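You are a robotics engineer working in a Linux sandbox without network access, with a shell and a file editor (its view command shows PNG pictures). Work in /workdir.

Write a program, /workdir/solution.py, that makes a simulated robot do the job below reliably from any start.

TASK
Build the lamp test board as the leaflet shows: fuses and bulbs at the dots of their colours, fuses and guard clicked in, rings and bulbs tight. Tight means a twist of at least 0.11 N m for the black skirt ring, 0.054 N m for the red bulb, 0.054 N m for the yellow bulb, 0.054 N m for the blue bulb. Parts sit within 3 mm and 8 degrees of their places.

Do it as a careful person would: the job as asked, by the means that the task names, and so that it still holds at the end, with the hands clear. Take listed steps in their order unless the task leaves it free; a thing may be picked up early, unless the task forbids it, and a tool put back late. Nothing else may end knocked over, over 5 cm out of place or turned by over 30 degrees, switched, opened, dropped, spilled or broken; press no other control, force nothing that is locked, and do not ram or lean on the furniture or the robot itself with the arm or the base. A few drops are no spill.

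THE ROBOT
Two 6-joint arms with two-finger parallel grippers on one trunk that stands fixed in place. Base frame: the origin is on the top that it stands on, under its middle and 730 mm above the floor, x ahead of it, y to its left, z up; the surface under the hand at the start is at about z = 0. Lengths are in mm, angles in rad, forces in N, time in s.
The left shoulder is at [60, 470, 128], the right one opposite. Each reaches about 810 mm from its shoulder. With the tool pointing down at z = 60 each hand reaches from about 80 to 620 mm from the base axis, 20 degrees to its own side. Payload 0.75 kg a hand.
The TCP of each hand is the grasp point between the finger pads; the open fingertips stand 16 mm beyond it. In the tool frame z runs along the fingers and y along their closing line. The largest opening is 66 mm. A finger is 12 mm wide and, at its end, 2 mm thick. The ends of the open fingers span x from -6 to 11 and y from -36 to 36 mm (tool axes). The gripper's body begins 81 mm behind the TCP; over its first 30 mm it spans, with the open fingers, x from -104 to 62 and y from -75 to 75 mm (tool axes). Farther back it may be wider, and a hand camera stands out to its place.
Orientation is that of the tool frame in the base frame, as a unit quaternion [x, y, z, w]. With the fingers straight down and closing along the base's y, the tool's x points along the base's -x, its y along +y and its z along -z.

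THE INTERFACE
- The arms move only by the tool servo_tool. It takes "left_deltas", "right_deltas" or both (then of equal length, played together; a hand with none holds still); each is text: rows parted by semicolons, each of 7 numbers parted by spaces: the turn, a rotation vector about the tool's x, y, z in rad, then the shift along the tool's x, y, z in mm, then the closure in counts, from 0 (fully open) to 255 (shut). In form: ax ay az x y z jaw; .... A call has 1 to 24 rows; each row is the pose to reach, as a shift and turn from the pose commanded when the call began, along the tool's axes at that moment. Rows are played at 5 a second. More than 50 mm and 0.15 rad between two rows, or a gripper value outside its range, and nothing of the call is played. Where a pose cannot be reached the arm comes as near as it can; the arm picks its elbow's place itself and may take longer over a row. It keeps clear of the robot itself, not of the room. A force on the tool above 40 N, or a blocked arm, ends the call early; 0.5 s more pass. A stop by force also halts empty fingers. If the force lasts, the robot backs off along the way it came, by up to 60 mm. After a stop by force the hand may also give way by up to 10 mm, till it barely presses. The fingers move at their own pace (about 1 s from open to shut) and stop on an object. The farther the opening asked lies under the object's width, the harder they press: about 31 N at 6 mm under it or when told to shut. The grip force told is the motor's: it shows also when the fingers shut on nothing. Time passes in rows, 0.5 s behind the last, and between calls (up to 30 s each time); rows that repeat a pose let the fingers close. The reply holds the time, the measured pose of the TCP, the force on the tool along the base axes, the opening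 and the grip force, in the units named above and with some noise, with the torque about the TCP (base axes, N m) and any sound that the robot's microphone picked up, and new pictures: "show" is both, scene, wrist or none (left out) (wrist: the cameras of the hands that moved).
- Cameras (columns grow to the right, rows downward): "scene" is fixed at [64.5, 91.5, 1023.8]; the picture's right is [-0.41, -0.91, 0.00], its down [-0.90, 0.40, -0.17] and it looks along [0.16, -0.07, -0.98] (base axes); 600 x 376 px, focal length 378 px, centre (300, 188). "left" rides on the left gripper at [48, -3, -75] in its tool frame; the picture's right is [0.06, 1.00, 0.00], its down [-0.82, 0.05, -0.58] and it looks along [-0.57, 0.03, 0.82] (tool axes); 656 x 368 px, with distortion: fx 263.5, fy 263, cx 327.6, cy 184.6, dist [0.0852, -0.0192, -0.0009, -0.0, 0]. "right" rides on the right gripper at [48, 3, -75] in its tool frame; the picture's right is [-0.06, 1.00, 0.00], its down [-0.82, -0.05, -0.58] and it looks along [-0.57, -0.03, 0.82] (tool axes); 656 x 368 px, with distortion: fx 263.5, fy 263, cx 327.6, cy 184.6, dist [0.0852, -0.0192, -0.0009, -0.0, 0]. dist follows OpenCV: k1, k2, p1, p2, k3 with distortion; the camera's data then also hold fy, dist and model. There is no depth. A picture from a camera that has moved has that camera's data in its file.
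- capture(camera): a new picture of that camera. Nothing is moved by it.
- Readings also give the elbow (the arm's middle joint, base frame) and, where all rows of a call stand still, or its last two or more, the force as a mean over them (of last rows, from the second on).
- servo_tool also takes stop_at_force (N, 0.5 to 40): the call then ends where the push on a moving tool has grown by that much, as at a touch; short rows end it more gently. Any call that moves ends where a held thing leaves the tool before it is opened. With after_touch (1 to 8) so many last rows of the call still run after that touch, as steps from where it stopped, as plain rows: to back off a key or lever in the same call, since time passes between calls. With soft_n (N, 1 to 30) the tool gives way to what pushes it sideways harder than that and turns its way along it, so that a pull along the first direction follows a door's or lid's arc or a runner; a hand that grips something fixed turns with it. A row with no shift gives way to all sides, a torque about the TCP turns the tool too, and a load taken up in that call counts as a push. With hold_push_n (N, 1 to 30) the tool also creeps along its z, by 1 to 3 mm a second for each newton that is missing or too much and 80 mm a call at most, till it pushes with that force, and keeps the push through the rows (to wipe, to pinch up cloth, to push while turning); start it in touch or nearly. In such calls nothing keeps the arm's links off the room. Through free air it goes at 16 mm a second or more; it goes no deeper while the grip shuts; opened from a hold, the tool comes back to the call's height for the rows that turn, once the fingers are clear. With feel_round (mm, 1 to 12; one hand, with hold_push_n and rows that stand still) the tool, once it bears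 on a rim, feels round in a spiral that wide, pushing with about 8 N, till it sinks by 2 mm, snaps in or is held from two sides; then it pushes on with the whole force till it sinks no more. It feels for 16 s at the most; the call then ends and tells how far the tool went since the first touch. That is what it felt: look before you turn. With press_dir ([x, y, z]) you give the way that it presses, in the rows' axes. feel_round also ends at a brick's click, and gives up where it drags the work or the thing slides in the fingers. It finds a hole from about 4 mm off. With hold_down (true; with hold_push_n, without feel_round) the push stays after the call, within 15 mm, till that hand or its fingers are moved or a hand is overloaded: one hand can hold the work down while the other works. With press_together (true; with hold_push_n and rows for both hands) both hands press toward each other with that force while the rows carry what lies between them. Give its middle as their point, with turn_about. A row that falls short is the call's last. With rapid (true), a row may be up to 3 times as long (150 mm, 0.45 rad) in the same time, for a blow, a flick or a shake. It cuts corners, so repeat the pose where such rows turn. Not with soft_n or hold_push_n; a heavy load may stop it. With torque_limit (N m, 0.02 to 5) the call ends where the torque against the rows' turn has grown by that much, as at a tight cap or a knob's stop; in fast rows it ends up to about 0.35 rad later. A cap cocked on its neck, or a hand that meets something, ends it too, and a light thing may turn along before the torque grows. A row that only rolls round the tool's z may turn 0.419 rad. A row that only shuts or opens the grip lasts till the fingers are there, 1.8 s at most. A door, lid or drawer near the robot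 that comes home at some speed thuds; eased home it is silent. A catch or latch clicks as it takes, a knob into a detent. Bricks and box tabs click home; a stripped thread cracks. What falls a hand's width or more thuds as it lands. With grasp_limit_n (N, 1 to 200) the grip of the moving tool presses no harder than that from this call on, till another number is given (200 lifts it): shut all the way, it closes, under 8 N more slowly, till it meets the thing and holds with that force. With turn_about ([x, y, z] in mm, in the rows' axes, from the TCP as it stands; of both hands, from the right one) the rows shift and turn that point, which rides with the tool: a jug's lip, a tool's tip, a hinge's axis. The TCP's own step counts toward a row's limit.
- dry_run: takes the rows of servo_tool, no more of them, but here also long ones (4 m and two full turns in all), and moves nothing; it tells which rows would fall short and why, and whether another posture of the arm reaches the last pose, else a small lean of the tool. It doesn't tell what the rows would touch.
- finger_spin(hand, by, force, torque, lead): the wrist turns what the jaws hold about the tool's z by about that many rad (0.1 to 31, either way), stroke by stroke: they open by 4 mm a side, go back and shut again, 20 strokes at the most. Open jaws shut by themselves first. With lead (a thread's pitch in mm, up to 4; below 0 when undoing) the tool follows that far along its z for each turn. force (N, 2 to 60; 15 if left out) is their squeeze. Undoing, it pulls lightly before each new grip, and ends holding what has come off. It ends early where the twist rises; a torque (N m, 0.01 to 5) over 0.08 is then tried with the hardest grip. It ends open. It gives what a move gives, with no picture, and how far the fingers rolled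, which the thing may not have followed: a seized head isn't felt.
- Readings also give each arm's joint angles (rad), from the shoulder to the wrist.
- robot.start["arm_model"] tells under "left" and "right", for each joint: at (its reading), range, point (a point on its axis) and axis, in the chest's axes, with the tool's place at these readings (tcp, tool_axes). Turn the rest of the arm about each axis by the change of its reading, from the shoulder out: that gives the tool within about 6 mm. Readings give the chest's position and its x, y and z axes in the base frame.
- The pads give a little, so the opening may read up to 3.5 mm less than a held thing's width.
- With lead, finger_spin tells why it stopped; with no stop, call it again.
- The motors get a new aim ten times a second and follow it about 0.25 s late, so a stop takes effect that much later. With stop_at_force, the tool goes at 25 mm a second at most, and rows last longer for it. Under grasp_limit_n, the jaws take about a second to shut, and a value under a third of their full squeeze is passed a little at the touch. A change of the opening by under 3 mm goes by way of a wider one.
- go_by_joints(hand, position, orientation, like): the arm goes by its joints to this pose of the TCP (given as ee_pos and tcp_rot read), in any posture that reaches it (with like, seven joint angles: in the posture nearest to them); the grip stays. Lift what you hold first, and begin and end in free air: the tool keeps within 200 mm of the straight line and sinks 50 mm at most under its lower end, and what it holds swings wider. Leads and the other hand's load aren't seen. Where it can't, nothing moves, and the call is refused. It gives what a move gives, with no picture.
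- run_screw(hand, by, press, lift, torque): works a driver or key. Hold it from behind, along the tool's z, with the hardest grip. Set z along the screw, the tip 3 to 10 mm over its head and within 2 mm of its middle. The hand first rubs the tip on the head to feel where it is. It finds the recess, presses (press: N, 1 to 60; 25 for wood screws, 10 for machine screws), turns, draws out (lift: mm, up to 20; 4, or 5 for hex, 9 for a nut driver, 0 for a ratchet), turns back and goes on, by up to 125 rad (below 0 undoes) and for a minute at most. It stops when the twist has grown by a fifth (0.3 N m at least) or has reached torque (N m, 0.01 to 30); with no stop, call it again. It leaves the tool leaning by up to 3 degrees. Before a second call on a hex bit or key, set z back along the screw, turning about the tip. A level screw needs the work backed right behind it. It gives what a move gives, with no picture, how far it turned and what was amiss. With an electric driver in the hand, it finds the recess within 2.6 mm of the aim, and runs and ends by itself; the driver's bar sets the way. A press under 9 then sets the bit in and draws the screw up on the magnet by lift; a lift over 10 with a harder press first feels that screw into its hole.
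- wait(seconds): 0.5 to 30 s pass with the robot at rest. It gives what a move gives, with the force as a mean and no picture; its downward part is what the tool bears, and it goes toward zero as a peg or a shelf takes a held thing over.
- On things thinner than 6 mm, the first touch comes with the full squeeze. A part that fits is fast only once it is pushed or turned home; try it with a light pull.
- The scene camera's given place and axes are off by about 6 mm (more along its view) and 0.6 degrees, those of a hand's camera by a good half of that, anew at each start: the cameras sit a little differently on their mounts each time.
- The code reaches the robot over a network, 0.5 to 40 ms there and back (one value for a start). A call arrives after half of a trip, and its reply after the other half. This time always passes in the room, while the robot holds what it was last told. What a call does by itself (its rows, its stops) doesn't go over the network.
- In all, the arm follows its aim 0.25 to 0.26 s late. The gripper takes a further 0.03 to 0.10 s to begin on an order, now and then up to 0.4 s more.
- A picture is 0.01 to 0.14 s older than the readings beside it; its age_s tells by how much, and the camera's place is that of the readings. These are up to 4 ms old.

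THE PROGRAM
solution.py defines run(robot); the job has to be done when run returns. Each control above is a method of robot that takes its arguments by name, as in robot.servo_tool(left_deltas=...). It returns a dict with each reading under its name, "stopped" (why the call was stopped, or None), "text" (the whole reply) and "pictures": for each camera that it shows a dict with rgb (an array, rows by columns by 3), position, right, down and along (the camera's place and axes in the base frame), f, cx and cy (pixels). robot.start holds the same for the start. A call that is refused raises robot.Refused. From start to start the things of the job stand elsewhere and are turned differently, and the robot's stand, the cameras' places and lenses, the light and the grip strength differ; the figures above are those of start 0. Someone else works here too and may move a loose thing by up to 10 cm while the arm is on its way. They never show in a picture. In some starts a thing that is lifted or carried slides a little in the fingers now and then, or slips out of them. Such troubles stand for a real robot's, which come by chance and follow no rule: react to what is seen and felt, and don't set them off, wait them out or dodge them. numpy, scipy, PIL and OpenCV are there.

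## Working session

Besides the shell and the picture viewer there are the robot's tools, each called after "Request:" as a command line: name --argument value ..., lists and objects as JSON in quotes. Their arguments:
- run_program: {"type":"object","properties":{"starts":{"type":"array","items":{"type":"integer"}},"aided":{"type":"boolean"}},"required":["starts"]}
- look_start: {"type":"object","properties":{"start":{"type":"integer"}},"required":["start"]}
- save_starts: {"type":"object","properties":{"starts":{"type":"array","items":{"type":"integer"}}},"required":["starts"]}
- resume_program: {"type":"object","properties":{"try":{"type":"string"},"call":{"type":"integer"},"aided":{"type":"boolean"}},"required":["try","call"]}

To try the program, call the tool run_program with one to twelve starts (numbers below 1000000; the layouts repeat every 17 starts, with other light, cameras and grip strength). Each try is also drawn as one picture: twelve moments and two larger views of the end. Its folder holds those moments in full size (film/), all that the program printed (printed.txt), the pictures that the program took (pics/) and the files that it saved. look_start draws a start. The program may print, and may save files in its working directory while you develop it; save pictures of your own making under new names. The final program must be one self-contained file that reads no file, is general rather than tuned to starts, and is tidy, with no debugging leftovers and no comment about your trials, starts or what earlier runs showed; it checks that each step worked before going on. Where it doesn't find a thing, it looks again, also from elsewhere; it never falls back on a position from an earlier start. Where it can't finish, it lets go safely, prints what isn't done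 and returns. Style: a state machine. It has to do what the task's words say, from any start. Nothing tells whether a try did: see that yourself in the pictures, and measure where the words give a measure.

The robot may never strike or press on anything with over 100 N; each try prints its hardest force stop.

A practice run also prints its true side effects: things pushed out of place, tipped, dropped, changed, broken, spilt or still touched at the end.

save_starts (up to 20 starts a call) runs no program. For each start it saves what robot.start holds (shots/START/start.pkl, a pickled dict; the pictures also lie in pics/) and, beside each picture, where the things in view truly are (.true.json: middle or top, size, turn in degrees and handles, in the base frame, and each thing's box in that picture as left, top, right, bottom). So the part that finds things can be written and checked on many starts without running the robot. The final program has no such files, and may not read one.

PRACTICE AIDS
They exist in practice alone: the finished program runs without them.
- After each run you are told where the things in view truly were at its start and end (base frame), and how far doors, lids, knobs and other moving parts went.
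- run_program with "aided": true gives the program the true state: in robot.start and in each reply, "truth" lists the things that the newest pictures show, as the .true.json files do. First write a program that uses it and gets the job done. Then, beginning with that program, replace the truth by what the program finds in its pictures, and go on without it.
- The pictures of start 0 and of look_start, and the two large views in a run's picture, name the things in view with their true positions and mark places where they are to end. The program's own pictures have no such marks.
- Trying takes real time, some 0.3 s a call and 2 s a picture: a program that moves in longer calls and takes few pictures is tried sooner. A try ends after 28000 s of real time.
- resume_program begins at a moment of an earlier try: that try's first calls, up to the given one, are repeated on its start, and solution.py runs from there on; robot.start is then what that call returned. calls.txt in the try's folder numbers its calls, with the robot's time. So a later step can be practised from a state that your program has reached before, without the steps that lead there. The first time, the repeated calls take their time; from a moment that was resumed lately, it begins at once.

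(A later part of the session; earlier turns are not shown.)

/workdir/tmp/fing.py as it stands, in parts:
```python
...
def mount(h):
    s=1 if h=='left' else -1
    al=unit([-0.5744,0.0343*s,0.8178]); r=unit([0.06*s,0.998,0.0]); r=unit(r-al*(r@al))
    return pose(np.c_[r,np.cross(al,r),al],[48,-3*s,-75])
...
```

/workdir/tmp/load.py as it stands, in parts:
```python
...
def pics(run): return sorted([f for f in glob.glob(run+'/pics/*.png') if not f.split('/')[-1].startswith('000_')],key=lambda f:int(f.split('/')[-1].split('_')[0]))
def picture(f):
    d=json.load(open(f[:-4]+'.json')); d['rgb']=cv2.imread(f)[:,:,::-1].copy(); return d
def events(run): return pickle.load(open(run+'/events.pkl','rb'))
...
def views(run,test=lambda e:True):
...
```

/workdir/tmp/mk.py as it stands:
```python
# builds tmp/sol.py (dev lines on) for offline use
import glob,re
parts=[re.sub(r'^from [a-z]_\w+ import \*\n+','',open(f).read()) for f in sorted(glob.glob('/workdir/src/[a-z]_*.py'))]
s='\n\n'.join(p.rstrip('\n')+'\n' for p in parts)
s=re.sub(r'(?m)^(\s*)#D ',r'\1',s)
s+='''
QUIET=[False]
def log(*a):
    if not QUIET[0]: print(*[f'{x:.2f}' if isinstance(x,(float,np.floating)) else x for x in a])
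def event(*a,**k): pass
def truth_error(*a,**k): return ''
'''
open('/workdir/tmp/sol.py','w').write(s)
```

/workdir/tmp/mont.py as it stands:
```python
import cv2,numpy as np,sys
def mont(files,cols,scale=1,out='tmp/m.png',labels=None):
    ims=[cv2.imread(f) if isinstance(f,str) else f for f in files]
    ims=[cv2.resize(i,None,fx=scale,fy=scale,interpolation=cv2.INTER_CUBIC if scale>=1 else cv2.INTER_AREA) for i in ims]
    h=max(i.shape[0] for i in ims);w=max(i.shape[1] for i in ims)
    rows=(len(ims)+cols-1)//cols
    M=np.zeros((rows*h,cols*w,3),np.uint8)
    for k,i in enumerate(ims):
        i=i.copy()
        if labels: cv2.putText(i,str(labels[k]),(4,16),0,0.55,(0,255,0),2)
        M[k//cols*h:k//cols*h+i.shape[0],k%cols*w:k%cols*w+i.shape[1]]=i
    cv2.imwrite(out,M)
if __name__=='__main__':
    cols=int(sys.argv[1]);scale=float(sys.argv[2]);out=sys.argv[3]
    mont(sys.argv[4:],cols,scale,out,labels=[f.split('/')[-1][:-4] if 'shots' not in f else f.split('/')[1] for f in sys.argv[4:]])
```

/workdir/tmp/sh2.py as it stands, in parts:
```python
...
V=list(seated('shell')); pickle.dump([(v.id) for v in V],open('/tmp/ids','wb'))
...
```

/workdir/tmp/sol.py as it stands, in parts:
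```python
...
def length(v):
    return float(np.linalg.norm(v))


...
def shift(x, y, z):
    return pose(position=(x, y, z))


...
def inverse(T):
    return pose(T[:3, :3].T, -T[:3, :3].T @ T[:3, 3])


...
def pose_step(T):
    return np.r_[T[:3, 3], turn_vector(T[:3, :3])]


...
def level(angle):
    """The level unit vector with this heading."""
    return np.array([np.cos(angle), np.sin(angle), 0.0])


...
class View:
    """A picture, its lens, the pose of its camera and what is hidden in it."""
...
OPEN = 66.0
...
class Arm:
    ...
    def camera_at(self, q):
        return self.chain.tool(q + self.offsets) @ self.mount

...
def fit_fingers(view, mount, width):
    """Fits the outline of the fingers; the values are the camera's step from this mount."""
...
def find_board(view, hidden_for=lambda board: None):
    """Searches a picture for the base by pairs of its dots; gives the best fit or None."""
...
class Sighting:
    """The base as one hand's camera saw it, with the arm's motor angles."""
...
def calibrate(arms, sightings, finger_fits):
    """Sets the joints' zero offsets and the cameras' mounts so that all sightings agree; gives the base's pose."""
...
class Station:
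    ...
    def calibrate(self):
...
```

```bash
cd /workdir && for f in runs/02[1458]*/log.txt runs/036*/log.txt; do grep calibration $f | tail -1 | awk '{printf "%s/%s/%s ", $5,$6,$7}'; done; echo; cat > tmp/cm.py <<'EOF'
# offline: base moved between sightings
from load import *
import copy,time
rng=np.random.default_rng(0)
for run in sys.argv[1:]:
    run='runs/'+run; E=events(run); nc=[e for e in E if e['kind']=='calibrated'][0]['n']; V=list(views(run,lambda e:e['n']<=nc)); arms=[next(v.arm for v in V if v.arm.name==n) for n in('left','right')]
    ff=[max((fit_fingers(View(picture(pics(run)[v.e['pic']-1]),v.q),a.told_mount,OPEN) for v in [v for v in V if v.arm is a][:3]),key=lambda f:f.support) for a in arms]
    S=[(v,Sighting(v.arm,v,f)) for v in V for f in [find_board(v)] if f is not None]; B=V[0].board; true=[(a.offsets.copy(),a.mount.copy()) for a in arms]
    print(run,''.join(s.arm.name[0] for _,s in S))
    for d in (0,5,15,40,100):
        out=''
        for k in ((3,7,10,14,18,len(S)-2) if d else (0,)):
            M=shift(*d*level(rng.uniform(0,6.3))); L=[]
            for i,(v,s) in enumerate(S):
                s=copy.copy(s); L.append(s)
                if i>=k: s.local=inverse(v.camera)@M@v.camera@s.local
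            for a in arms: a.offsets=np.zeros(6)
            calibrate(arms,L[:6],ff); b=calibrate(arms,L,ff)
            r=sorted(length(s.weight@pose_step(inverse(s.arm.camera_at(s.q)@s.local)@b)) for s in L)
            out+=f" | k{k} r {r[-1]:.0f},{r[-2]:.0f} off {max(np.abs(a.offsets-t[0]).max() for a,t in zip(arms,true))*1000:.0f}"
        print(d,out,flush=True)
EOF
timeout 570 python3 tmp/cm.py 036_start120 036_start125
```

```text
20/1.01/3.51 22/0.83/2.91 14/0.69/1.93 22/1.65/17.43 22/0.94/3.23 20/0.68/2.48 22/1.06/3.50 21/1.02/8.32 20/1.04/3.52 20/0.80/2.69 21/0.76/2.44 20/0.92/3.44 22/0.92/3.44 20/0.77/2.76 20/0.77/2.94 21/0.74/2.60 21/0.69/1.98 20/1.19/3.94 20/0.91/3.64 23/1.32/12.87 20/1.01/3.03 20/0.98/2.97 20/0.90/2.53 21/0.66/2.15 20/1.00/3.02 14/0.66/1.57 20/0.95/3.55 20/0.62/1.83 21/0.89/3.09 20/0.80/3.09 21/0.71/2.12 20/0.96/2.51 22/1.01/3.45 21/0.93/3.97 20/0.80/2.74 21/6.34/58.26 22/0.77/2.91 21/0.68/2.04 21/1.21/3.86 20/0.98/3.33 21/0.96/3.91 21/0.96/2.88 20/0.68/2.00 20/0.85/3.06 20/0.82/3.08 21/0.77/3.11 22/0.74/2.37 21/0.70/1.83 19/1.19/3.93 20/0.98/4.33 23/1.20/10.43 22/0.99/3.03 20/0.71/2.21 
runs/036_start120 lllrrrrrrrrrllllllll
calibration 6 0.71 2.02 [308.46 113.46  -1.61] [  2.5  10.2  -4.  -28.7  29.5  15.6  -1.4  -4.1   1.7   7.6   2.9   1.7] [ 15.8   2.4  11.3 -16.3 -26.   23.4  -2.1   4.6  -2.8  -0.7   2.2   1.8]
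calibration 20 0.85 3.05 [308.54 112.83  -1.6 ] [  4.2  10.2  -5.5 -30.6  30.3  17.5  -1.1  -4.1   1.8   7.8   0.5   1.5] [ 14.9   4.5   4.7 -16.7 -15.1  25.6  -2.6   4.2  -2.6  -5.5   7.4   2.4]
0  | k0 r 4,3 off 0
calibration 6 0.61 1.83 [309.47 116.25  -1.61] [ -1.6   3.3   6.3 -31.7  27.3  10.2  -1.3  -4.2   1.7   6.6   2.6   1.7] [ 12.5   1.4  11.5 -17.5 -20.8  23.4  -2.3   4.4  -2.8  -3.    4.2   2. ]
calibration 20 2.11 14.90 [307.61 117.5   -1.6 ] [  4.9  10.5  -6.2 -29.8  31.3  19.4  -1.2  -4.    1.9   8.8   1.    1.6] [ 15.4   3.6   6.3 -17.2 -15.2  25.1  -2.6   4.2  -2.7  -5.7   7.3   2.4]
calibration 6 0.71 2.02 [308.46 113.46  -1.61] [  2.5  10.2  -4.  -28.7  29.5  15.6  -1.4  -4.1   1.7   7.6   2.9   1.7] [ 15.8   2.4  11.3 -16.3 -26.   23.4  -2.1   4.6  -2.8  -0.7   2.2   1.8]
calibration 20 2.96 16.38 [310.55 114.44  -1.61] [  9.6   4.9   1.9 -31.6  28.9  22.4  -1.2  -4.2   1.8   6.8   1.1   1.7] [ 20.5   8.   -2.4 -19.2  -8.9  33.8  -2.7   4.1  -2.7  -6.9   8.8   2.6]
calibration 6 0.71 2.02 [308.46 113.46  -1.61] [  2.5  10.2  -4.  -28.7  29.5  15.6  -1.4  -4.1   1.7   7.6   2.9   1.7] [ 15.8   2.4  11.3 -16.3 -26.   23.4  -2.1   4.6  -2.8  -0.7   2.2   1.8]
calibration 20 2.71 16.07 [310.54 111.75  -1.61] [ 11.6   9.4  -4.4 -30.8  30.   22.5  -1.1  -4.2   1.8   6.8   0.3   1.7] [ 11.8   2.5   8.6 -17.4 -16.7  25.7  -2.7   4.1  -2.7  -6.3   8.3   2.6]
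calibration 6 0.71 2.02 [308.46 113.46  -1.61] [  2.5  10.2  -4.  -28.7  29.5  15.6  -1.4  -4.1   1.7   7.6   2.9   1.7] [ 15.8   2.4  11.3 -16.3 -26.   23.4  -2.1   4.6  -2.8  -0.7   2.2   1.8]
calibration 20 2.52 14.90 [312.22 110.16  -1.61] [ -1.3   8.4  -1.9 -32.5  27.2   8.3  -1.1  -4.3   1.7   4.6   0.3   1.5] [  8.6   2.1   8.7 -17.9 -15.1  24.3  -2.6   4.1  -2.7  -6.    7.2   2.3]
calibration 6 0.71 2.02 [308.46 113.46  -1.61] [  2.5  10.2  -4.  -28.7  29.5  15.6  -1.4  -4.1   1.7   7.6   2.9   1.7] [ 15.8   2.4  11.3 -16.3 -26.   23.4  -2.1   4.6  -2.8  -0.7   2.2   1.8]
calibration 20 1.86 13.22 [308.55 112.63  -1.6 ] [  4.7  10.5  -5.9 -30.8  31.1  18.9  -1.   -4.2   1.8   6.9  -1.2   1.2] [ 14.9   4.1   5.5 -16.9 -15.2  25.4  -2.6   4.2  -2.6  -5.6   7.3   2.4]
calibration 6 0.71 2.02 [308.46 113.46  -1.61] [  2.5  10.2  -4.  -28.7  29.5  15.6  -1.4  -4.1   1.7   7.6   2.9   1.7] [ 15.8   2.4  11.3 -16.3 -26.   23.4  -2.1   4.6  -2.8  -0.7   2.2   1.8]
calibration 20 1.97 12.65 [308.53 112.88  -1.61] [  3.8  10.2  -5.6 -30.9  30.7  17.3  -1.1  -4.1   1.8   8.   -0.5   1.3] [ 14.9   4.6   4.6 -16.7 -15.1  25.7  -2.6   4.2  -2.6  -5.4   7.4   2.4]
5  | k3 r 15,13 off 2 | k7 r 17,16 off 8 | k10 r 16,15 off 7 | k14 r 15,15 off 9 | k18 r 14,14 off 1 | k18 r 16,15 off 0
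calibration 6 1.87 11.61 [304.54 100.94  -1.6 ] [ 25.6  37.7 -50.1 -21.1  39.3  43.   -1.4  -3.7   1.6  12.    3.5   1.7] [ 20.1   3.4  11.  -15.2 -31.2  23.3  -1.9   4.9  -2.8   1.7   0.1   1.6]
calibration 20 6.66 46.73 [307.6   98.73  -1.6 ] [  1.5   8.1  -2.4 -30.   28.3  14.5  -1.3  -4.    1.8   8.6   1.6   1.8] [ 14.2  10.6  -6.2 -16.7 -10.4  24.7  -2.6   4.2  -2.6  -5.2   7.5   2.4]
calibration 6 0.71 2.02 [308.46 113.46  -1.61] [  2.5  10.2  -4.  -28.7  29.5  15.6  -1.4  -4.1   1.7   7.6   2.9   1.7] [ 15.8   2.4  11.3 -16.3 -26.   23.4  -2.1   4.6  -2.8  -0.7   2.2   1.8]
calibration 20 9.26 46.39 [302.56 109.29  -1.61] [-13.5  24.5 -25.3 -30.3  35.5  -5.   -1.3  -4.1   1.7   7.3   1.8   0.1] [  2.4   3.1   6.6 -17.9 -19.1  13.5  -2.1   4.   -2.   -4.7   2.1   2.2]
calibration 6 0.71 2.02 [308.46 113.46  -1.61] [  2.5  10.2  -4.  -28.7  29.5  15.6  -1.4  -4.1   1.7   7.6   2.9   1.7] [ 15.8   2.4  11.3 -16.3 -26.   23.4  -2.1   4.6  -2.8  -0.7   2.2   1.8]
calibration 20 8.46 46.19 [319.56 107.46  -1.62] [  9.6   2.5   6.3 -32.3  25.    9.2  -1.3  -4.1   1.8   6.9   1.7   1.6] [ -3.2   4.6   4.5 -18.9 -14.1  21.1  -2.5   3.8  -2.7  -7.4   6.6   2.4]
calibration 6 0.71 2.02 [308.46 113.46  -1.61] [  2.5  10.2  -4.  -28.7  29.5  15.6  -1.4  -4.1   1.7   7.6   2.9   1.7] [ 15.8   2.4  11.3 -16.3 -26.   23.4  -2.1   4.6  -2.8  -0.7   2.2   1.8]
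calibration 20 8.08 43.05 [315.67 107.42  -1.61] [ -6.7  -7.4  20.6 -34.1  23.4  13.5  -0.1  -4.2   1.7   5.3  -6.5  13. ] [  2.9   1.   10.2 -19.6 -13.   23.2  -2.6   4.1  -2.8  -6.4   7.1   2.2]
calibration 6 0.71 2.02 [308.46 113.46  -1.61] [  2.5  10.2  -4.  -28.7  29.5  15.6  -1.4  -4.1   1.7   7.6   2.9   1.7] [ 15.8   2.4  11.3 -16.3 -26.   23.4  -2.1   4.6  -2.8  -0.7   2.2   1.8]
calibration 20 5.58 46.97 [308.69 112.38  -1.6 ] [  5.3  11.4  -7.3 -30.7  30.7  19.3  -1.1  -4.1   1.8   7.4   0.4   1.9] [ 14.9   2.    9.5 -17.5 -17.6  25.   -2.6   4.1  -2.7  -5.9   7.2   2.4]
calibration 6 0.71 2.02 [308.46 113.46  -1.61] [  2.5  10.2  -4.  -28.7  29.5  15.6  -1.4  -4.1   1.7   7.6   2.9   1.7] [ 15.8   2.4  11.3 -16.3 -26.   23.4  -2.1   4.6  -2.8  -0.7   2.2   1.8]
calibration 20 5.44 34.44 [308.23 111.62  -1.6 ] [  6.8  13.9 -10.9 -30.7  33.6  26.4  -0.5  -4.1   1.8   7.   -5.7   3.7] [ 15.4   0.5  11.5 -18.1 -16.4  24.3  -2.6   4.1  -2.7  -6.3   6.9   2.6]
15  | k3 r 47,46 off 11 | k7 r 49,46 off 22 | k10 r 49,48 off 18 | k14 r 49,47 off 26 | k18 r 47,46 off 5 | k18 r 46,45 off 9
calibration 6 0.70 2.00 [325.11 129.43  -1.57] [-47.7  -2.2  14.6 -34.2  25.2   5.8  -1.3  -4.2   1.7   5.8   2.4   1.6] [ 52.3   0.7  11.1 -18.2 -15.3  23.3  -2.5   4.2  -2.8  -5.1   5.8   2.2]
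calibration 20 14.75 106.63 [330.51 126.6   -1.57] [ 37.7 -27.5  55.4 -37.    8.1  90.2  -0.2  -2.7   1.6   6.4  -6.    6. ] [ 43.6  -1.8  15.1 -19.1 -15.5  24.   -2.5   4.1  -2.8  -6.8   6.7   2.6]
calibration 6 0.71 2.02 [308.46 113.46  -1.61] [  2.5  10.2  -4.  -28.7  29.5  15.6  -1.4  -4.1   1.7   7.6   2.9   1.7] [ 15.8   2.4  11.3 -16.3 -26.   23.4  -2.1   4.6  -2.8  -0.7   2.2   1.8]
calibration 20 19.98 90.85 [316.71  84.71  -1.65] [-36.5 -21.4  50.7 -32.4 -28.  -65.8  -0.3  -3.2   0.3  12.   -7.9   0.6] [ -5.  -49.1 110.8 -13.5 -95.4  31.8   3.1   4.   -2.3  -5.2 -19.1  -1.2]
calibration 6 0.71 2.02 [308.46 113.46  -1.61] [  2.5  10.2  -4.  -28.7  29.5  15.6  -1.4  -4.1   1.7   7.6   2.9   1.7] [ 15.8   2.4  11.3 -16.3 -26.   23.4  -2.1   4.6  -2.8  -0.7   2.2   1.8]
calibration 20 18.16 103.65 [292.45 118.03  -1.58] [ 95.7  50.8 -74.  -19.3  67.8 129.3  -1.2  -5.3   3.4   0.9   1.6   1.6] [ 45.1 -22.1  55.3 -19.8 -37.9  44.1  -5.6   2.7  -2.6 -21.1  26.   -0.6]
calibration 6 0.71 2.02 [308.46 113.46  -1.61] [  2.5  10.2  -4.  -28.7  29.5  15.6  -1.4  -4.1   1.7   7.6   2.9   1.7] [ 15.8   2.4  11.3 -16.3 -26.   23.4  -2.1   4.6  -2.8  -0.7   2.2   1.8]
calibration 20 15.10 65.44 [323.11 101.8   -1.62] [ -4.6 -20.4  42.2 -31.7  12.2   4.1   1.4  -6.9   1.7 -30.5 -26.3  -4.1] [-10.3  -5.4  21.2 -21.7 -15.2  20.2  -2.5   4.1  -2.9  -7.7   6.5   2.2]
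calibration 6 0.71 2.02 [308.46 113.46  -1.61] [  2.5  10.2  -4.  -28.7  29.5  15.6  -1.4  -4.1   1.7   7.6   2.9   1.7] [ 15.8   2.4  11.3 -16.3 -26.   23.4  -2.1   4.6  -2.8  -0.7   2.2   1.8]
calibration 20 15.11 122.32 [309.9  115.95  -1.6 ] [ -2.7   2.2   6.4 -31.5  24.9  11.   -1.3  -4.    1.7   8.5   2.1   1.2] [ 14.1  16.5 -15.4 -15.6 -10.9  24.2  -2.7   4.3  -2.7  -4.2   8.1   1.9]
calibration 6 0.71 2.02 [308.46 113.46  -1.61] [  2.5  10.2  -4.  -28.7  29.5  15.6  -1.4  -4.1   1.7   7.6   2.9   1.7] [ 15.8   2.4  11.3 -16.3 -26.   23.4  -2.1   4.6  -2.8  -0.7   2.2   1.8]
calibration 20 15.31 125.04 [309.48 114.52  -1.61] [ -0.6   1.8   7.1 -34.1  20.4   6.1  -2.2  -2.8   1.5  18.2   6.8  -0.5] [ 13.8  12.   -8.  -15.4 -11.7  26.1  -2.6   4.3  -2.6  -4.5   7.7   2.2]
40  | k3 r 115,107 off 73 | k7 r 95,77 off 106 | k10 r 111,108 off 112 | k14 r 78,74 off 48 | k18 r 128,127 off 20 | k18 r 131,127 off 13
calibration 6 4.18 20.73 [287.52 127.09  -1.7 ] [ 25.5 -75.7 114.4 -49.   11.8 -63.1  -1.5  -4.6   1.8   1.9   3.9   1.8] [-95.   -6.4  13.5 -38.5   8.5  31.3  -5.3   3.8  -2.7 -10.2  33.    2.6]
calibration 20 46.37 307.26 [247.31 144.6   -1.64] [ -39.2  138.2 -181.8  -33.8   85.3  -89.1   -4.5   -1.2   -0.2   12.    30.2   -8.1] [-29.5 -28.5  62.  -23.8 -39.3  21.9  -2.5   4.1  -2.8  -6.6   6.3   2.1]
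calibration 6 0.71 2.02 [308.46 113.46  -1.61] [  2.5  10.2  -4.  -28.7  29.5  15.6  -1.4  -4.1   1.7   7.6   2.9   1.7] [ 15.8   2.4  11.3 -16.3 -26.   23.4  -2.1   4.6  -2.8  -0.7   2.2   1.8]
calibration 20 47.09 207.05 [334.79 127.58  -1.63] [ 190.4 -101.8  189.7 -103.6  -62.8  224.4   -0.9   -8.5   -0.2  -57.8  -24.1    3.8] [ 64.2 -18.5  45.   -3.2 -20.1 118.9  -5.6  -1.1  -3.7 -74.8  38.7  17.6]
calibration 6 0.71 2.02 [308.46 113.46  -1.61] [  2.5  10.2  -4.  -28.7  29.5  15.6  -1.4  -4.1   1.7   7.6   2.9   1.7] [ 15.8   2.4  11.3 -16.3 -26.   23.4  -2.1   4.6  -2.8  -0.7   2.2   1.8]
calibration 20 39.95 154.14 [280.43 126.94  -1.56] [ 244.1   85.2 -127.3  -28.8  129.4  322.5   -0.6   -8.     5.1  -26.8   -5.2    5.5] [ 83.9 -97.  198.8 -26.3 -99.6  71.3  -8.5  -1.5  -5.6 -95.4  72.2  28.7]
calibration 6 0.71 2.02 [308.46 113.46  -1.61] [  2.5  10.2  -4.  -28.7  29.5  15.6  -1.4  -4.1   1.7   7.6   2.9   1.7] [ 15.8   2.4  11.3 -16.3 -26.   23.4  -2.1   4.6  -2.8  -0.7   2.2   1.8]
calibration 20 36.84 194.39 [320.57 109.95  -1.63] [-164.3  -42.7   58.3  -33.9    8.5 -205.3    0.1   -1.9    3.4   46.5  -30.9  -34.7] [ -6.    9.9  -4.1 -13.7 -14.9  28.5  -2.6   4.2  -2.5  -4.1   7.6   2.7]
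calibration 6 0.71 2.02 [308.46 113.46  -1.61] [  2.5  10.2  -4.  -28.7  29.5  15.6  -1.4  -4.1   1.7   7.6   2.9   1.7] [ 15.8   2.4  11.3 -16.3 -26.   23.4  -2.1   4.6  -2.8  -0.7   2.2   1.8]
calibration 20 28.70 161.68 [310.59 119.12  -1.62] [-41.4   1.4   0.6 -70.3  52.7 -27.    6.4   0.2  -0.8  60.9 -81.1 -15.8] [ 11.2  19.8 -20.3  -8.6 -15.9  33.9  -2.7   4.4  -2.2  -1.7   8.3   2.9]
calibration 6 0.71 2.02 [308.46 113.46  -1.61] [  2.5  10.2  -4.  -28.7  29.5  15.6  -1.4  -4.1   1.7   7.6   2.9   1.7] [ 15.8   2.4  11.3 -16.3 -26.   23.4  -2.1   4.6  -2.8  -0.7   2.2   1.8]
calibration 20 32.63 179.46 [311.31 121.44  -1.62] [-29.8   4.9   5.9 -58.7  30.9 -23.    7.2   2.6   0.3  71.  -48.8 -11.8] [ 10.8  26.2 -30.8  -7.6 -16.2  39.4  -2.7   4.4  -2.1  -0.5   8.6   2.2]
100  | k3 r 339,306 off 176 | k7 r 220,209 off 207 | k10 r 211,187 off 305 | k14 r 217,167 off 223 | k18 r 203,175 off 46 | k18 r 248,234 off 40
runs/036_start125 llrrrrrrrrrrlllllll
calibration 6 0.98 3.34 [204.04  86.83   1.67] [-22.2 -24.9  36.2  43.9  11.9 -85.3  -2.9   0.3   0.8  -9.1   4.9  -1.4] [ -6.7   2.6   3.   41.9  -3.9 -49.5   0.7   4.    4.7  -0.1  -6.7   1.1]
calibration 19 1.19 3.93 [205.44  86.03   1.67] [-24.7 -11.7  17.   44.9  22.3 -81.   -2.8   0.4   1.   -7.4   4.4  -1.6] [ -7.8   0.3   6.6  38.7  -3.6 -50.5   0.5   3.8   4.8  -3.2  -4.    1.4]
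0  | k0 r 5,4 off 0
calibration 6 2.08 14.21 [206.32  88.1    1.67] [-28.5 -26.3  38.   43.4  11.6 -86.4  -2.9   0.3   0.8  -9.2   4.8  -1.4] [ -0.9   2.    4.7  40.4  -7.1 -49.5   0.7   4.1   4.7   0.5  -6.2   1.1]
calibration 19 2.33 15.50 [209.51  86.29   1.67] [-22.7 -13.5  20.   44.4  20.8 -76.9  -2.8   0.3   0.9  -8.9   3.5  -1.6] [ -6.2   0.4   6.5  38.8  -3.6 -50.3   0.5   3.8   4.7  -3.3  -3.8   1.4]
calibration 6 0.98 3.34 [204.04  86.83   1.67] [-22.2 -24.9  36.2  43.9  11.9 -85.3  -2.9   0.3   0.8  -9.1   4.9  -1.4] [ -6.7   2.6   3.   41.9  -3.9 -49.5   0.7   4.    4.7  -0.1  -6.7   1.1]
calibration 19 2.94 14.74 [207.46  87.19   1.66] [-19.  -19.7  28.8  44.1  18.1 -80.7  -2.8   0.3   0.9  -9.2   4.3  -1.5] [ -2.6   1.7   4.7  37.2  -4.2 -38.2   0.3   3.6   4.7  -5.8  -2.7   1.3]
calibration 6 0.98 3.34 [204.04  86.83   1.67] [-22.2 -24.9  36.2  43.9  11.9 -85.3  -2.9   0.3   0.8  -9.1   4.9  -1.4] [ -6.7   2.6   3.   41.9  -3.9 -49.5   0.7   4.    4.7  -0.1  -6.7   1.1]
calibration 19 2.09 10.42 [208.62  84.42   1.67] [-37.8 -14.7  22.2  43.8  18.  -96.8  -2.8   0.3   0.8  -8.7   4.   -1.7] [-14.   -3.9  14.6  37.6 -10.2 -54.4   0.6   4.1   4.7   0.1  -5.2   1. ]
calibration 6 0.98 3.34 [204.04  86.83   1.67] [-22.2 -24.9  36.2  43.9  11.9 -85.3  -2.9   0.3   0.8  -9.1   4.9  -1.4] [ -6.7   2.6   3.   41.9  -3.9 -49.5   0.7   4.    4.7  -0.1  -6.7   1.1]
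calibration 19 2.31 12.61 [207.71  85.54   1.67] [-37.5 -16.1  24.1  44.5  17.5 -98.3  -2.9   0.5   0.8  -7.2   4.4  -1.6] [-11.9   0.6   6.3  38.7  -3.6 -50.4   0.5   3.8   4.8  -3.2  -4.    1.4]
calibration 6 0.98 3.34 [204.04  86.83   1.67] [-22.2 -24.9  36.2  43.9  11.9 -85.3  -2.9   0.3   0.8  -9.1   4.9  -1.4] [ -6.7   2.6   3.   41.9  -3.9 -49.5   0.7   4.    4.7  -0.1  -6.7   1.1]
calibration 19 1.76 14.51 [205.66  86.13   1.67] [-25.8 -12.   17.7  44.9  21.7 -82.8  -2.9   0.5   0.9  -6.6   4.6  -1.5] [ -8.1   0.6   6.1  38.7  -3.6 -50.4   0.5   3.8   4.8  -3.1  -4.    1.4]
calibration 6 0.98 3.34 [204.04  86.83   1.67] [-22.2 -24.9  36.2  43.9  11.9 -85.3  -2.9   0.3   0.8  -9.1   4.9  -1.4] [ -6.7   2.6   3.   41.9  -3.9 -49.5   0.7   4.    4.7  -0.1  -6.7   1.1]
calibration 19 1.98 10.16 [205.86  86.23   1.67] [-25.9 -11.3  16.4  44.4  22.  -83.5  -2.9   0.5   0.9  -5.7   5.5  -1.2] [ -8.4   0.9   5.6  38.7  -3.6 -50.3   0.5   3.8   4.8  -3.   -4.    1.4]
5  | k3 r 16,14 off 4 | k7 r 16,15 off 12 | k10 r 11,11 off 16 | k14 r 16,12 off 17 | k18 r 15,5 off 2 | k17 r 14,13 off 2
calibration 6 6.02 34.39 [211.23  98.23   1.67] [ -47.6  -56.1   74.2   33.1    5.3 -107.1   -2.7    0.2    0.8  -10.6    3.3   -1.7] [ -1.7   1.3   4.3  40.6  -2.2 -49.4   0.6   3.9   4.7  -1.6  -5.4   1.2]
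calibration 19 6.28 33.38 [208.7   99.28   1.68] [-13.5 -24.8  35.5  46.9  17.2 -59.2  -2.7   0.2   0.9 -10.2   3.4  -1.6] [  4.3   0.1   7.1  38.2  -4.3 -49.3   0.4   3.7   4.8  -3.3  -3.7   1.3]
calibration 6 0.98 3.34 [204.04  86.83   1.67] [-22.2 -24.9  36.2  43.9  11.9 -85.3  -2.9   0.3   0.8  -9.1   4.9  -1.4] [ -6.7   2.6   3.   41.9  -3.9 -49.5   0.7   4.    4.7  -0.1  -6.7   1.1]
calibration 19 7.04 37.76 [210.84  73.61   1.66] [ -40.9  -11.8   18.2   39.9   17.3 -103.8   -2.8    0.5    0.8   -7.2    3.6   -1. ] [-19.4 -25.8  52.9  33.1 -28.4 -56.1   1.2   4.    4.7  -0.6 -11.6   1.1]
calibration 6 0.98 3.34 [204.04  86.83   1.67] [-22.2 -24.9  36.2  43.9  11.9 -85.3  -2.9   0.3   0.8  -9.1   4.9  -1.4] [ -6.7   2.6   3.   41.9  -3.9 -49.5   0.7   4.    4.7  -0.1  -6.7   1.1]
calibration 19 7.12 44.62 [206.83  86.46   1.68] [ -65.5    0.4    0.5   47.    26.3 -116.7   -3.2    0.9    0.8   -2.3    8.2   -2.1] [ -8.2  -4.9  18.1  34.8 -16.7 -57.9   0.5   4.3   4.6   0.6  -4.2   0.9]
calibration 6 0.98 3.34 [204.04  86.83   1.67] [-22.2 -24.9  36.2  43.9  11.9 -85.3  -2.9   0.3   0.8  -9.1   4.9  -1.4] [ -6.7   2.6   3.   41.9  -3.9 -49.5   0.7   4.    4.7  -0.1  -6.7   1.1]
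calibration 19 8.74 46.82 [201.59  87.46   1.68] [-26.3 -17.5  25.9  45.   17.5 -77.6  -2.8   0.6   0.8  -6.    4.5  -1.2] [ -0.7   2.    3.6  38.8  -2.4 -49.4   0.5   3.8   4.8  -2.8  -4.    1.4]
calibration 6 0.98 3.34 [204.04  86.83   1.67] [-22.2 -24.9  36.2  43.9  11.9 -85.3  -2.9   0.3   0.8  -9.1   4.9  -1.4] [ -6.7   2.6   3.   41.9  -3.9 -49.5   0.7   4.    4.7  -0.1  -6.7   1.1]
calibration 19 4.13 45.79 [205.79  86.25   1.67] [-25.7 -11.7  17.1  44.7  22.1 -82.8  -2.9   0.4   0.9  -7.    5.1  -1.5] [ -8.2   1.5   4.5  38.6  -2.8 -50.3   0.5   3.8   4.8  -2.9  -4.1   1.4]
calibration 6 0.98 3.34 [204.04  86.83   1.67] [-22.2 -24.9  36.2  43.9  11.9 -85.3  -2.9   0.3   0.8  -9.1   4.9  -1.4] [ -6.7   2.6   3.   41.9  -3.9 -49.5   0.7   4.    4.7  -0.1  -6.7   1.1]
calibration 19 6.02 36.25 [204.34  86.01   1.67] [-22.8 -13.1  19.1  45.8  21.5 -75.8  -2.5   0.5   1.   -7.6   1.3  -0.3] [ -6.1  -2.1  11.1  39.   -6.1 -50.1   0.4   3.7   4.7  -3.6  -3.6   1.3]
15  | k3 r 46,45 off 22 | k7 r 40,32 off 46 | k10 r 45,44 off 41 | k14 r 47,45 off 9 | k18 r 46,5 off 2 | k17 r 50,48 off 5
calibration 6 9.13 35.09 [223.03  99.31   1.71] [-76.1 -41.7  56.9  38.    8.4 -96.5  -2.8   0.2   0.8 -10.    3.7  -1.6] [  65.   -43.   125.   -30.  -185.3  -32.9   -2.9    5.9    4.2   19.8   31.4    1.7]
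calibration 19 15.49 96.15 [231.55  76.99   1.69] [ -0.6 -47.6  73.   37.4  -7.  -27.9  -1.3  -0.8   0.9 -21.5 -10.3   0.7] [ 20.5 -16.3  49.2  26.5 -44.6 -34.   -1.2   4.5   2.   -4.1  11.7  -2.2]
calibration 6 0.98 3.34 [204.04  86.83   1.67] [-22.2 -24.9  36.2  43.9  11.9 -85.3  -2.9   0.3   0.8  -9.1   4.9  -1.4] [ -6.7   2.6   3.   41.9  -3.9 -49.5   0.7   4.    4.7  -0.1  -6.7   1.1]
calibration 19 19.06 82.77 [188.71 112.57   1.72] [-50.4  23.6 -43.2  62.8  64.5 -75.1  -4.3   2.    3.5  22.9  19.5  -1.4] [ -6.7  55.4 -97.1  36.4  53.1 -94.2  -0.7   5.9   4.5  22.4   3.7   2.8]
calibration 6 0.98 3.34 [204.04  86.83   1.67] [-22.2 -24.9  36.2  43.9  11.9 -85.3  -2.9   0.3   0.8  -9.1   4.9  -1.4] [ -6.7   2.6   3.   41.9  -3.9 -49.5   0.7   4.    4.7  -0.1  -6.7   1.1]
calibration 19 15.34 82.48 [218.86  81.96   1.68] [-153.2    9.8  -15.6   66.6   25.5 -208.9   -3.5    2.5    1.1   17.6    9.6   -5. ] [-22.6 -34.5  70.1  16.3 -73.4 -84.6   1.3   4.6   4.2  29.8 -14.3   0.5]
calibration 6 0.98 3.34 [204.04  86.83   1.67] [-22.2 -24.9  36.2  43.9  11.9 -85.3  -2.9   0.3   0.8  -9.1   4.9  -1.4] [ -6.7   2.6   3.   41.9  -3.9 -49.5   0.7   4.    4.7  -0.1  -6.7   1.1]
calibration 19 14.99 73.30 [183.25  99.87   1.7 ] [ -4.  -15.4  18.7  64.2  15.9 -35.   -4.6   1.7   1.6  10.8  24.5   7.4] [ 35.3  15.1 -17.9  39.6  -7.4 -45.8   0.6   4.2   5.2   3.6  -4.8   1.6]
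calibration 6 0.98 3.34 [204.04  86.83   1.67] [-22.2 -24.9  36.2  43.9  11.9 -85.3  -2.9   0.3   0.8  -9.1   4.9  -1.4] [ -6.7   2.6   3.   41.9  -3.9 -49.5   0.7   4.    4.7  -0.1  -6.7   1.1]
calibration 19 10.79 108.61 [209.63  86.85   1.67] [ -36.6  -12.9   20.3   45.5   16.1 -100.    -3.3    0.9    0.6   -4.1    8.4   -2.5] [-13.9   4.4  -0.   37.8  -4.  -51.9   0.5   3.8   4.8  -2.1  -4.2   1. ]
calibration 6 0.98 3.34 [204.04  86.83   1.67] [-22.2 -24.9  36.2  43.9  11.9 -85.3  -2.9   0.3   0.8  -9.1   4.9  -1.4] [ -6.7   2.6   3.   41.9  -3.9 -49.5   0.7   4.    4.7  -0.1  -6.7   1.1]
calibration 19 11.41 76.53 [213.39  89.77   1.65] [ -33.5   -2.6   -0.9   24.2   10.4 -112.8   -5.2    3.6    1.1   32.1   33.3   10.4] [-19.9  11.  -11.2  40.4  -5.4 -46.1   0.5   4.    5.    1.6  -4.5   1.6]
40  | k3 r 107,103 off 56 | k7 r 94,93 off 104 | k10 r 87,83 off 129 | k14 r 75,69 off 46 | k18 r 125,9 off 19 | k17 r 83,65 off 32
calibration 6 30.28 141.19 [175.99 108.84   1.54] [  29.2 -133.3  167.4    7.4   -6.7 -163.9   -2.4   -0.3    0.8  -15.5   -0.6   -2.1] [-202.9   98.4 -182.4  174.7  227.2  -63.9    7.5    4.6    4.9    8.4  -77.5   -4.1]
calibration 19 33.94 160.43 [138.22 127.7    1.67] [ -54.2   85.7 -129.   100.7  119.1 -143.6   -6.     5.     7.5   77.1   38.    -0.4] [ -71.2   32.8  -63.1  100.4   96.3 -114.7    2.     5.6    4.6   17.2  -19.8    1.1]
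calibration 6 0.98 3.34 [204.04  86.83   1.67] [-22.2 -24.9  36.2  43.9  11.9 -85.3  -2.9   0.3   0.8  -9.1   4.9  -1.4] [ -6.7   2.6   3.   41.9  -3.9 -49.5   0.7   4.    4.7  -0.1  -6.7   1.1]
calibration 19 46.76 171.83 [241.53  29.09   1.56] [  75.9  -71.9  175.5  -13.2 -105.8  -46.2    1.1   -3.3   -5.4  -79.9  -37.8   -5. ] [   5.  -162.2  289.9   36.1 -152.1   90.8   -3.8   -2.4    4.4  -78.8    2.8  -10.6]
calibration 6 0.98 3.34 [204.04  86.83   1.67] [-22.2 -24.9  36.2  43.9  11.9 -85.3  -2.9   0.3   0.8  -9.1   4.9  -1.4] [ -6.7   2.6   3.   41.9  -3.9 -49.5   0.7   4.    4.7  -0.1  -6.7   1.1]
calibration 19 38.16 184.24 [146.81 135.34   1.72] [ 164.    97.1 -154.7   48.2  123.   152.1   -4.5    1.     6.2   24.4   22.1   -0.7] [  98.4  168.7 -317.3   42.5  222.6   15.9   -5.9    0.5    7.5  -29.1   70.6   33.8]
calibration 6 0.98 3.34 [204.04  86.83   1.67] [-22.2 -24.9  36.2  43.9  11.9 -85.3  -2.9   0.3   0.8  -9.1   4.9  -1.4] [ -6.7   2.6   3.   41.9  -3.9 -49.5   0.7   4.    4.7  -0.1  -6.7   1.1]
calibration 19 35.91 168.93 [222.48  78.13   1.64] [-199.3  -24.1   28.8   42.9    6.1 -296.5   -2.3    6.2   -0.1   65.3   -4.7   -9.3] [-40.1  -5.1  15.9  38.   -2.9 -52.4   0.4   3.6   4.6  -5.3  -3.2   1.3]
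calibration 6 0.98 3.34 [204.04  86.83   1.67] [-22.2 -24.9  36.2  43.9  11.9 -85.3  -2.9   0.3   0.8  -9.1   4.9  -1.4] [ -6.7   2.6   3.   41.9  -3.9 -49.5   0.7   4.    4.7  -0.1  -6.7   1.1]
calibration 19 24.48 226.07 [193.93  84.49   1.69] [ 48.1  -6.2   5.   34.   38.4  27.9  -1.8  -3.4   3.2 -46.4  -5.5   0. ] [ 10.8  -7.4  19.6  38.5  -2.2 -52.7   0.4   3.6   4.5  -6.3  -3.1   1.2]
calibration 6 0.98 3.34 [204.04  86.83   1.67] [-22.2 -24.9  36.2  43.9  11.9 -85.3  -2.9   0.3   0.8  -9.1   4.9  -1.4] [ -6.7   2.6   3.   41.9  -3.9 -49.5   0.7   4.    4.7  -0.1  -6.7   1.1]
calibration 19 29.03 190.83 [185.8   74.6    1.72] [ 12.3 -41.7  60.6  83.7  47.6  12.1   4.1  -6.5   0.3 -97.5 -79.3 -34.6] [ 20.1 -29.2  56.2  37.7   0.1 -57.6   0.2   3.    4.  -15.2  -1.6   1.2]
100  | k3 r 208,184 off 146 | k7 r 216,196 off 283 | k10 r 193,182 off 324 | k14 r 230,180 off 215 | k18 r 253,66 off 109 | k17 r 208,173 off 93
```

```bash
cd /workdir && ls && wc -l src/*.py
```

```text
build.py
dev
keep
log.txt
pics
runs
shots
solution.py
src
start0
tmp
    94 src/a_geom.py
   332 src/b_view.py
   317 src/c_arm.py
    46 src/d_fingers.py
   112 src/e_board.py
    94 src/f_room.py
   459 src/g_parts.py
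   266 src/h_station.py
   203 src/i_plan.py
   613 src/j_job.py
  2536 total
```

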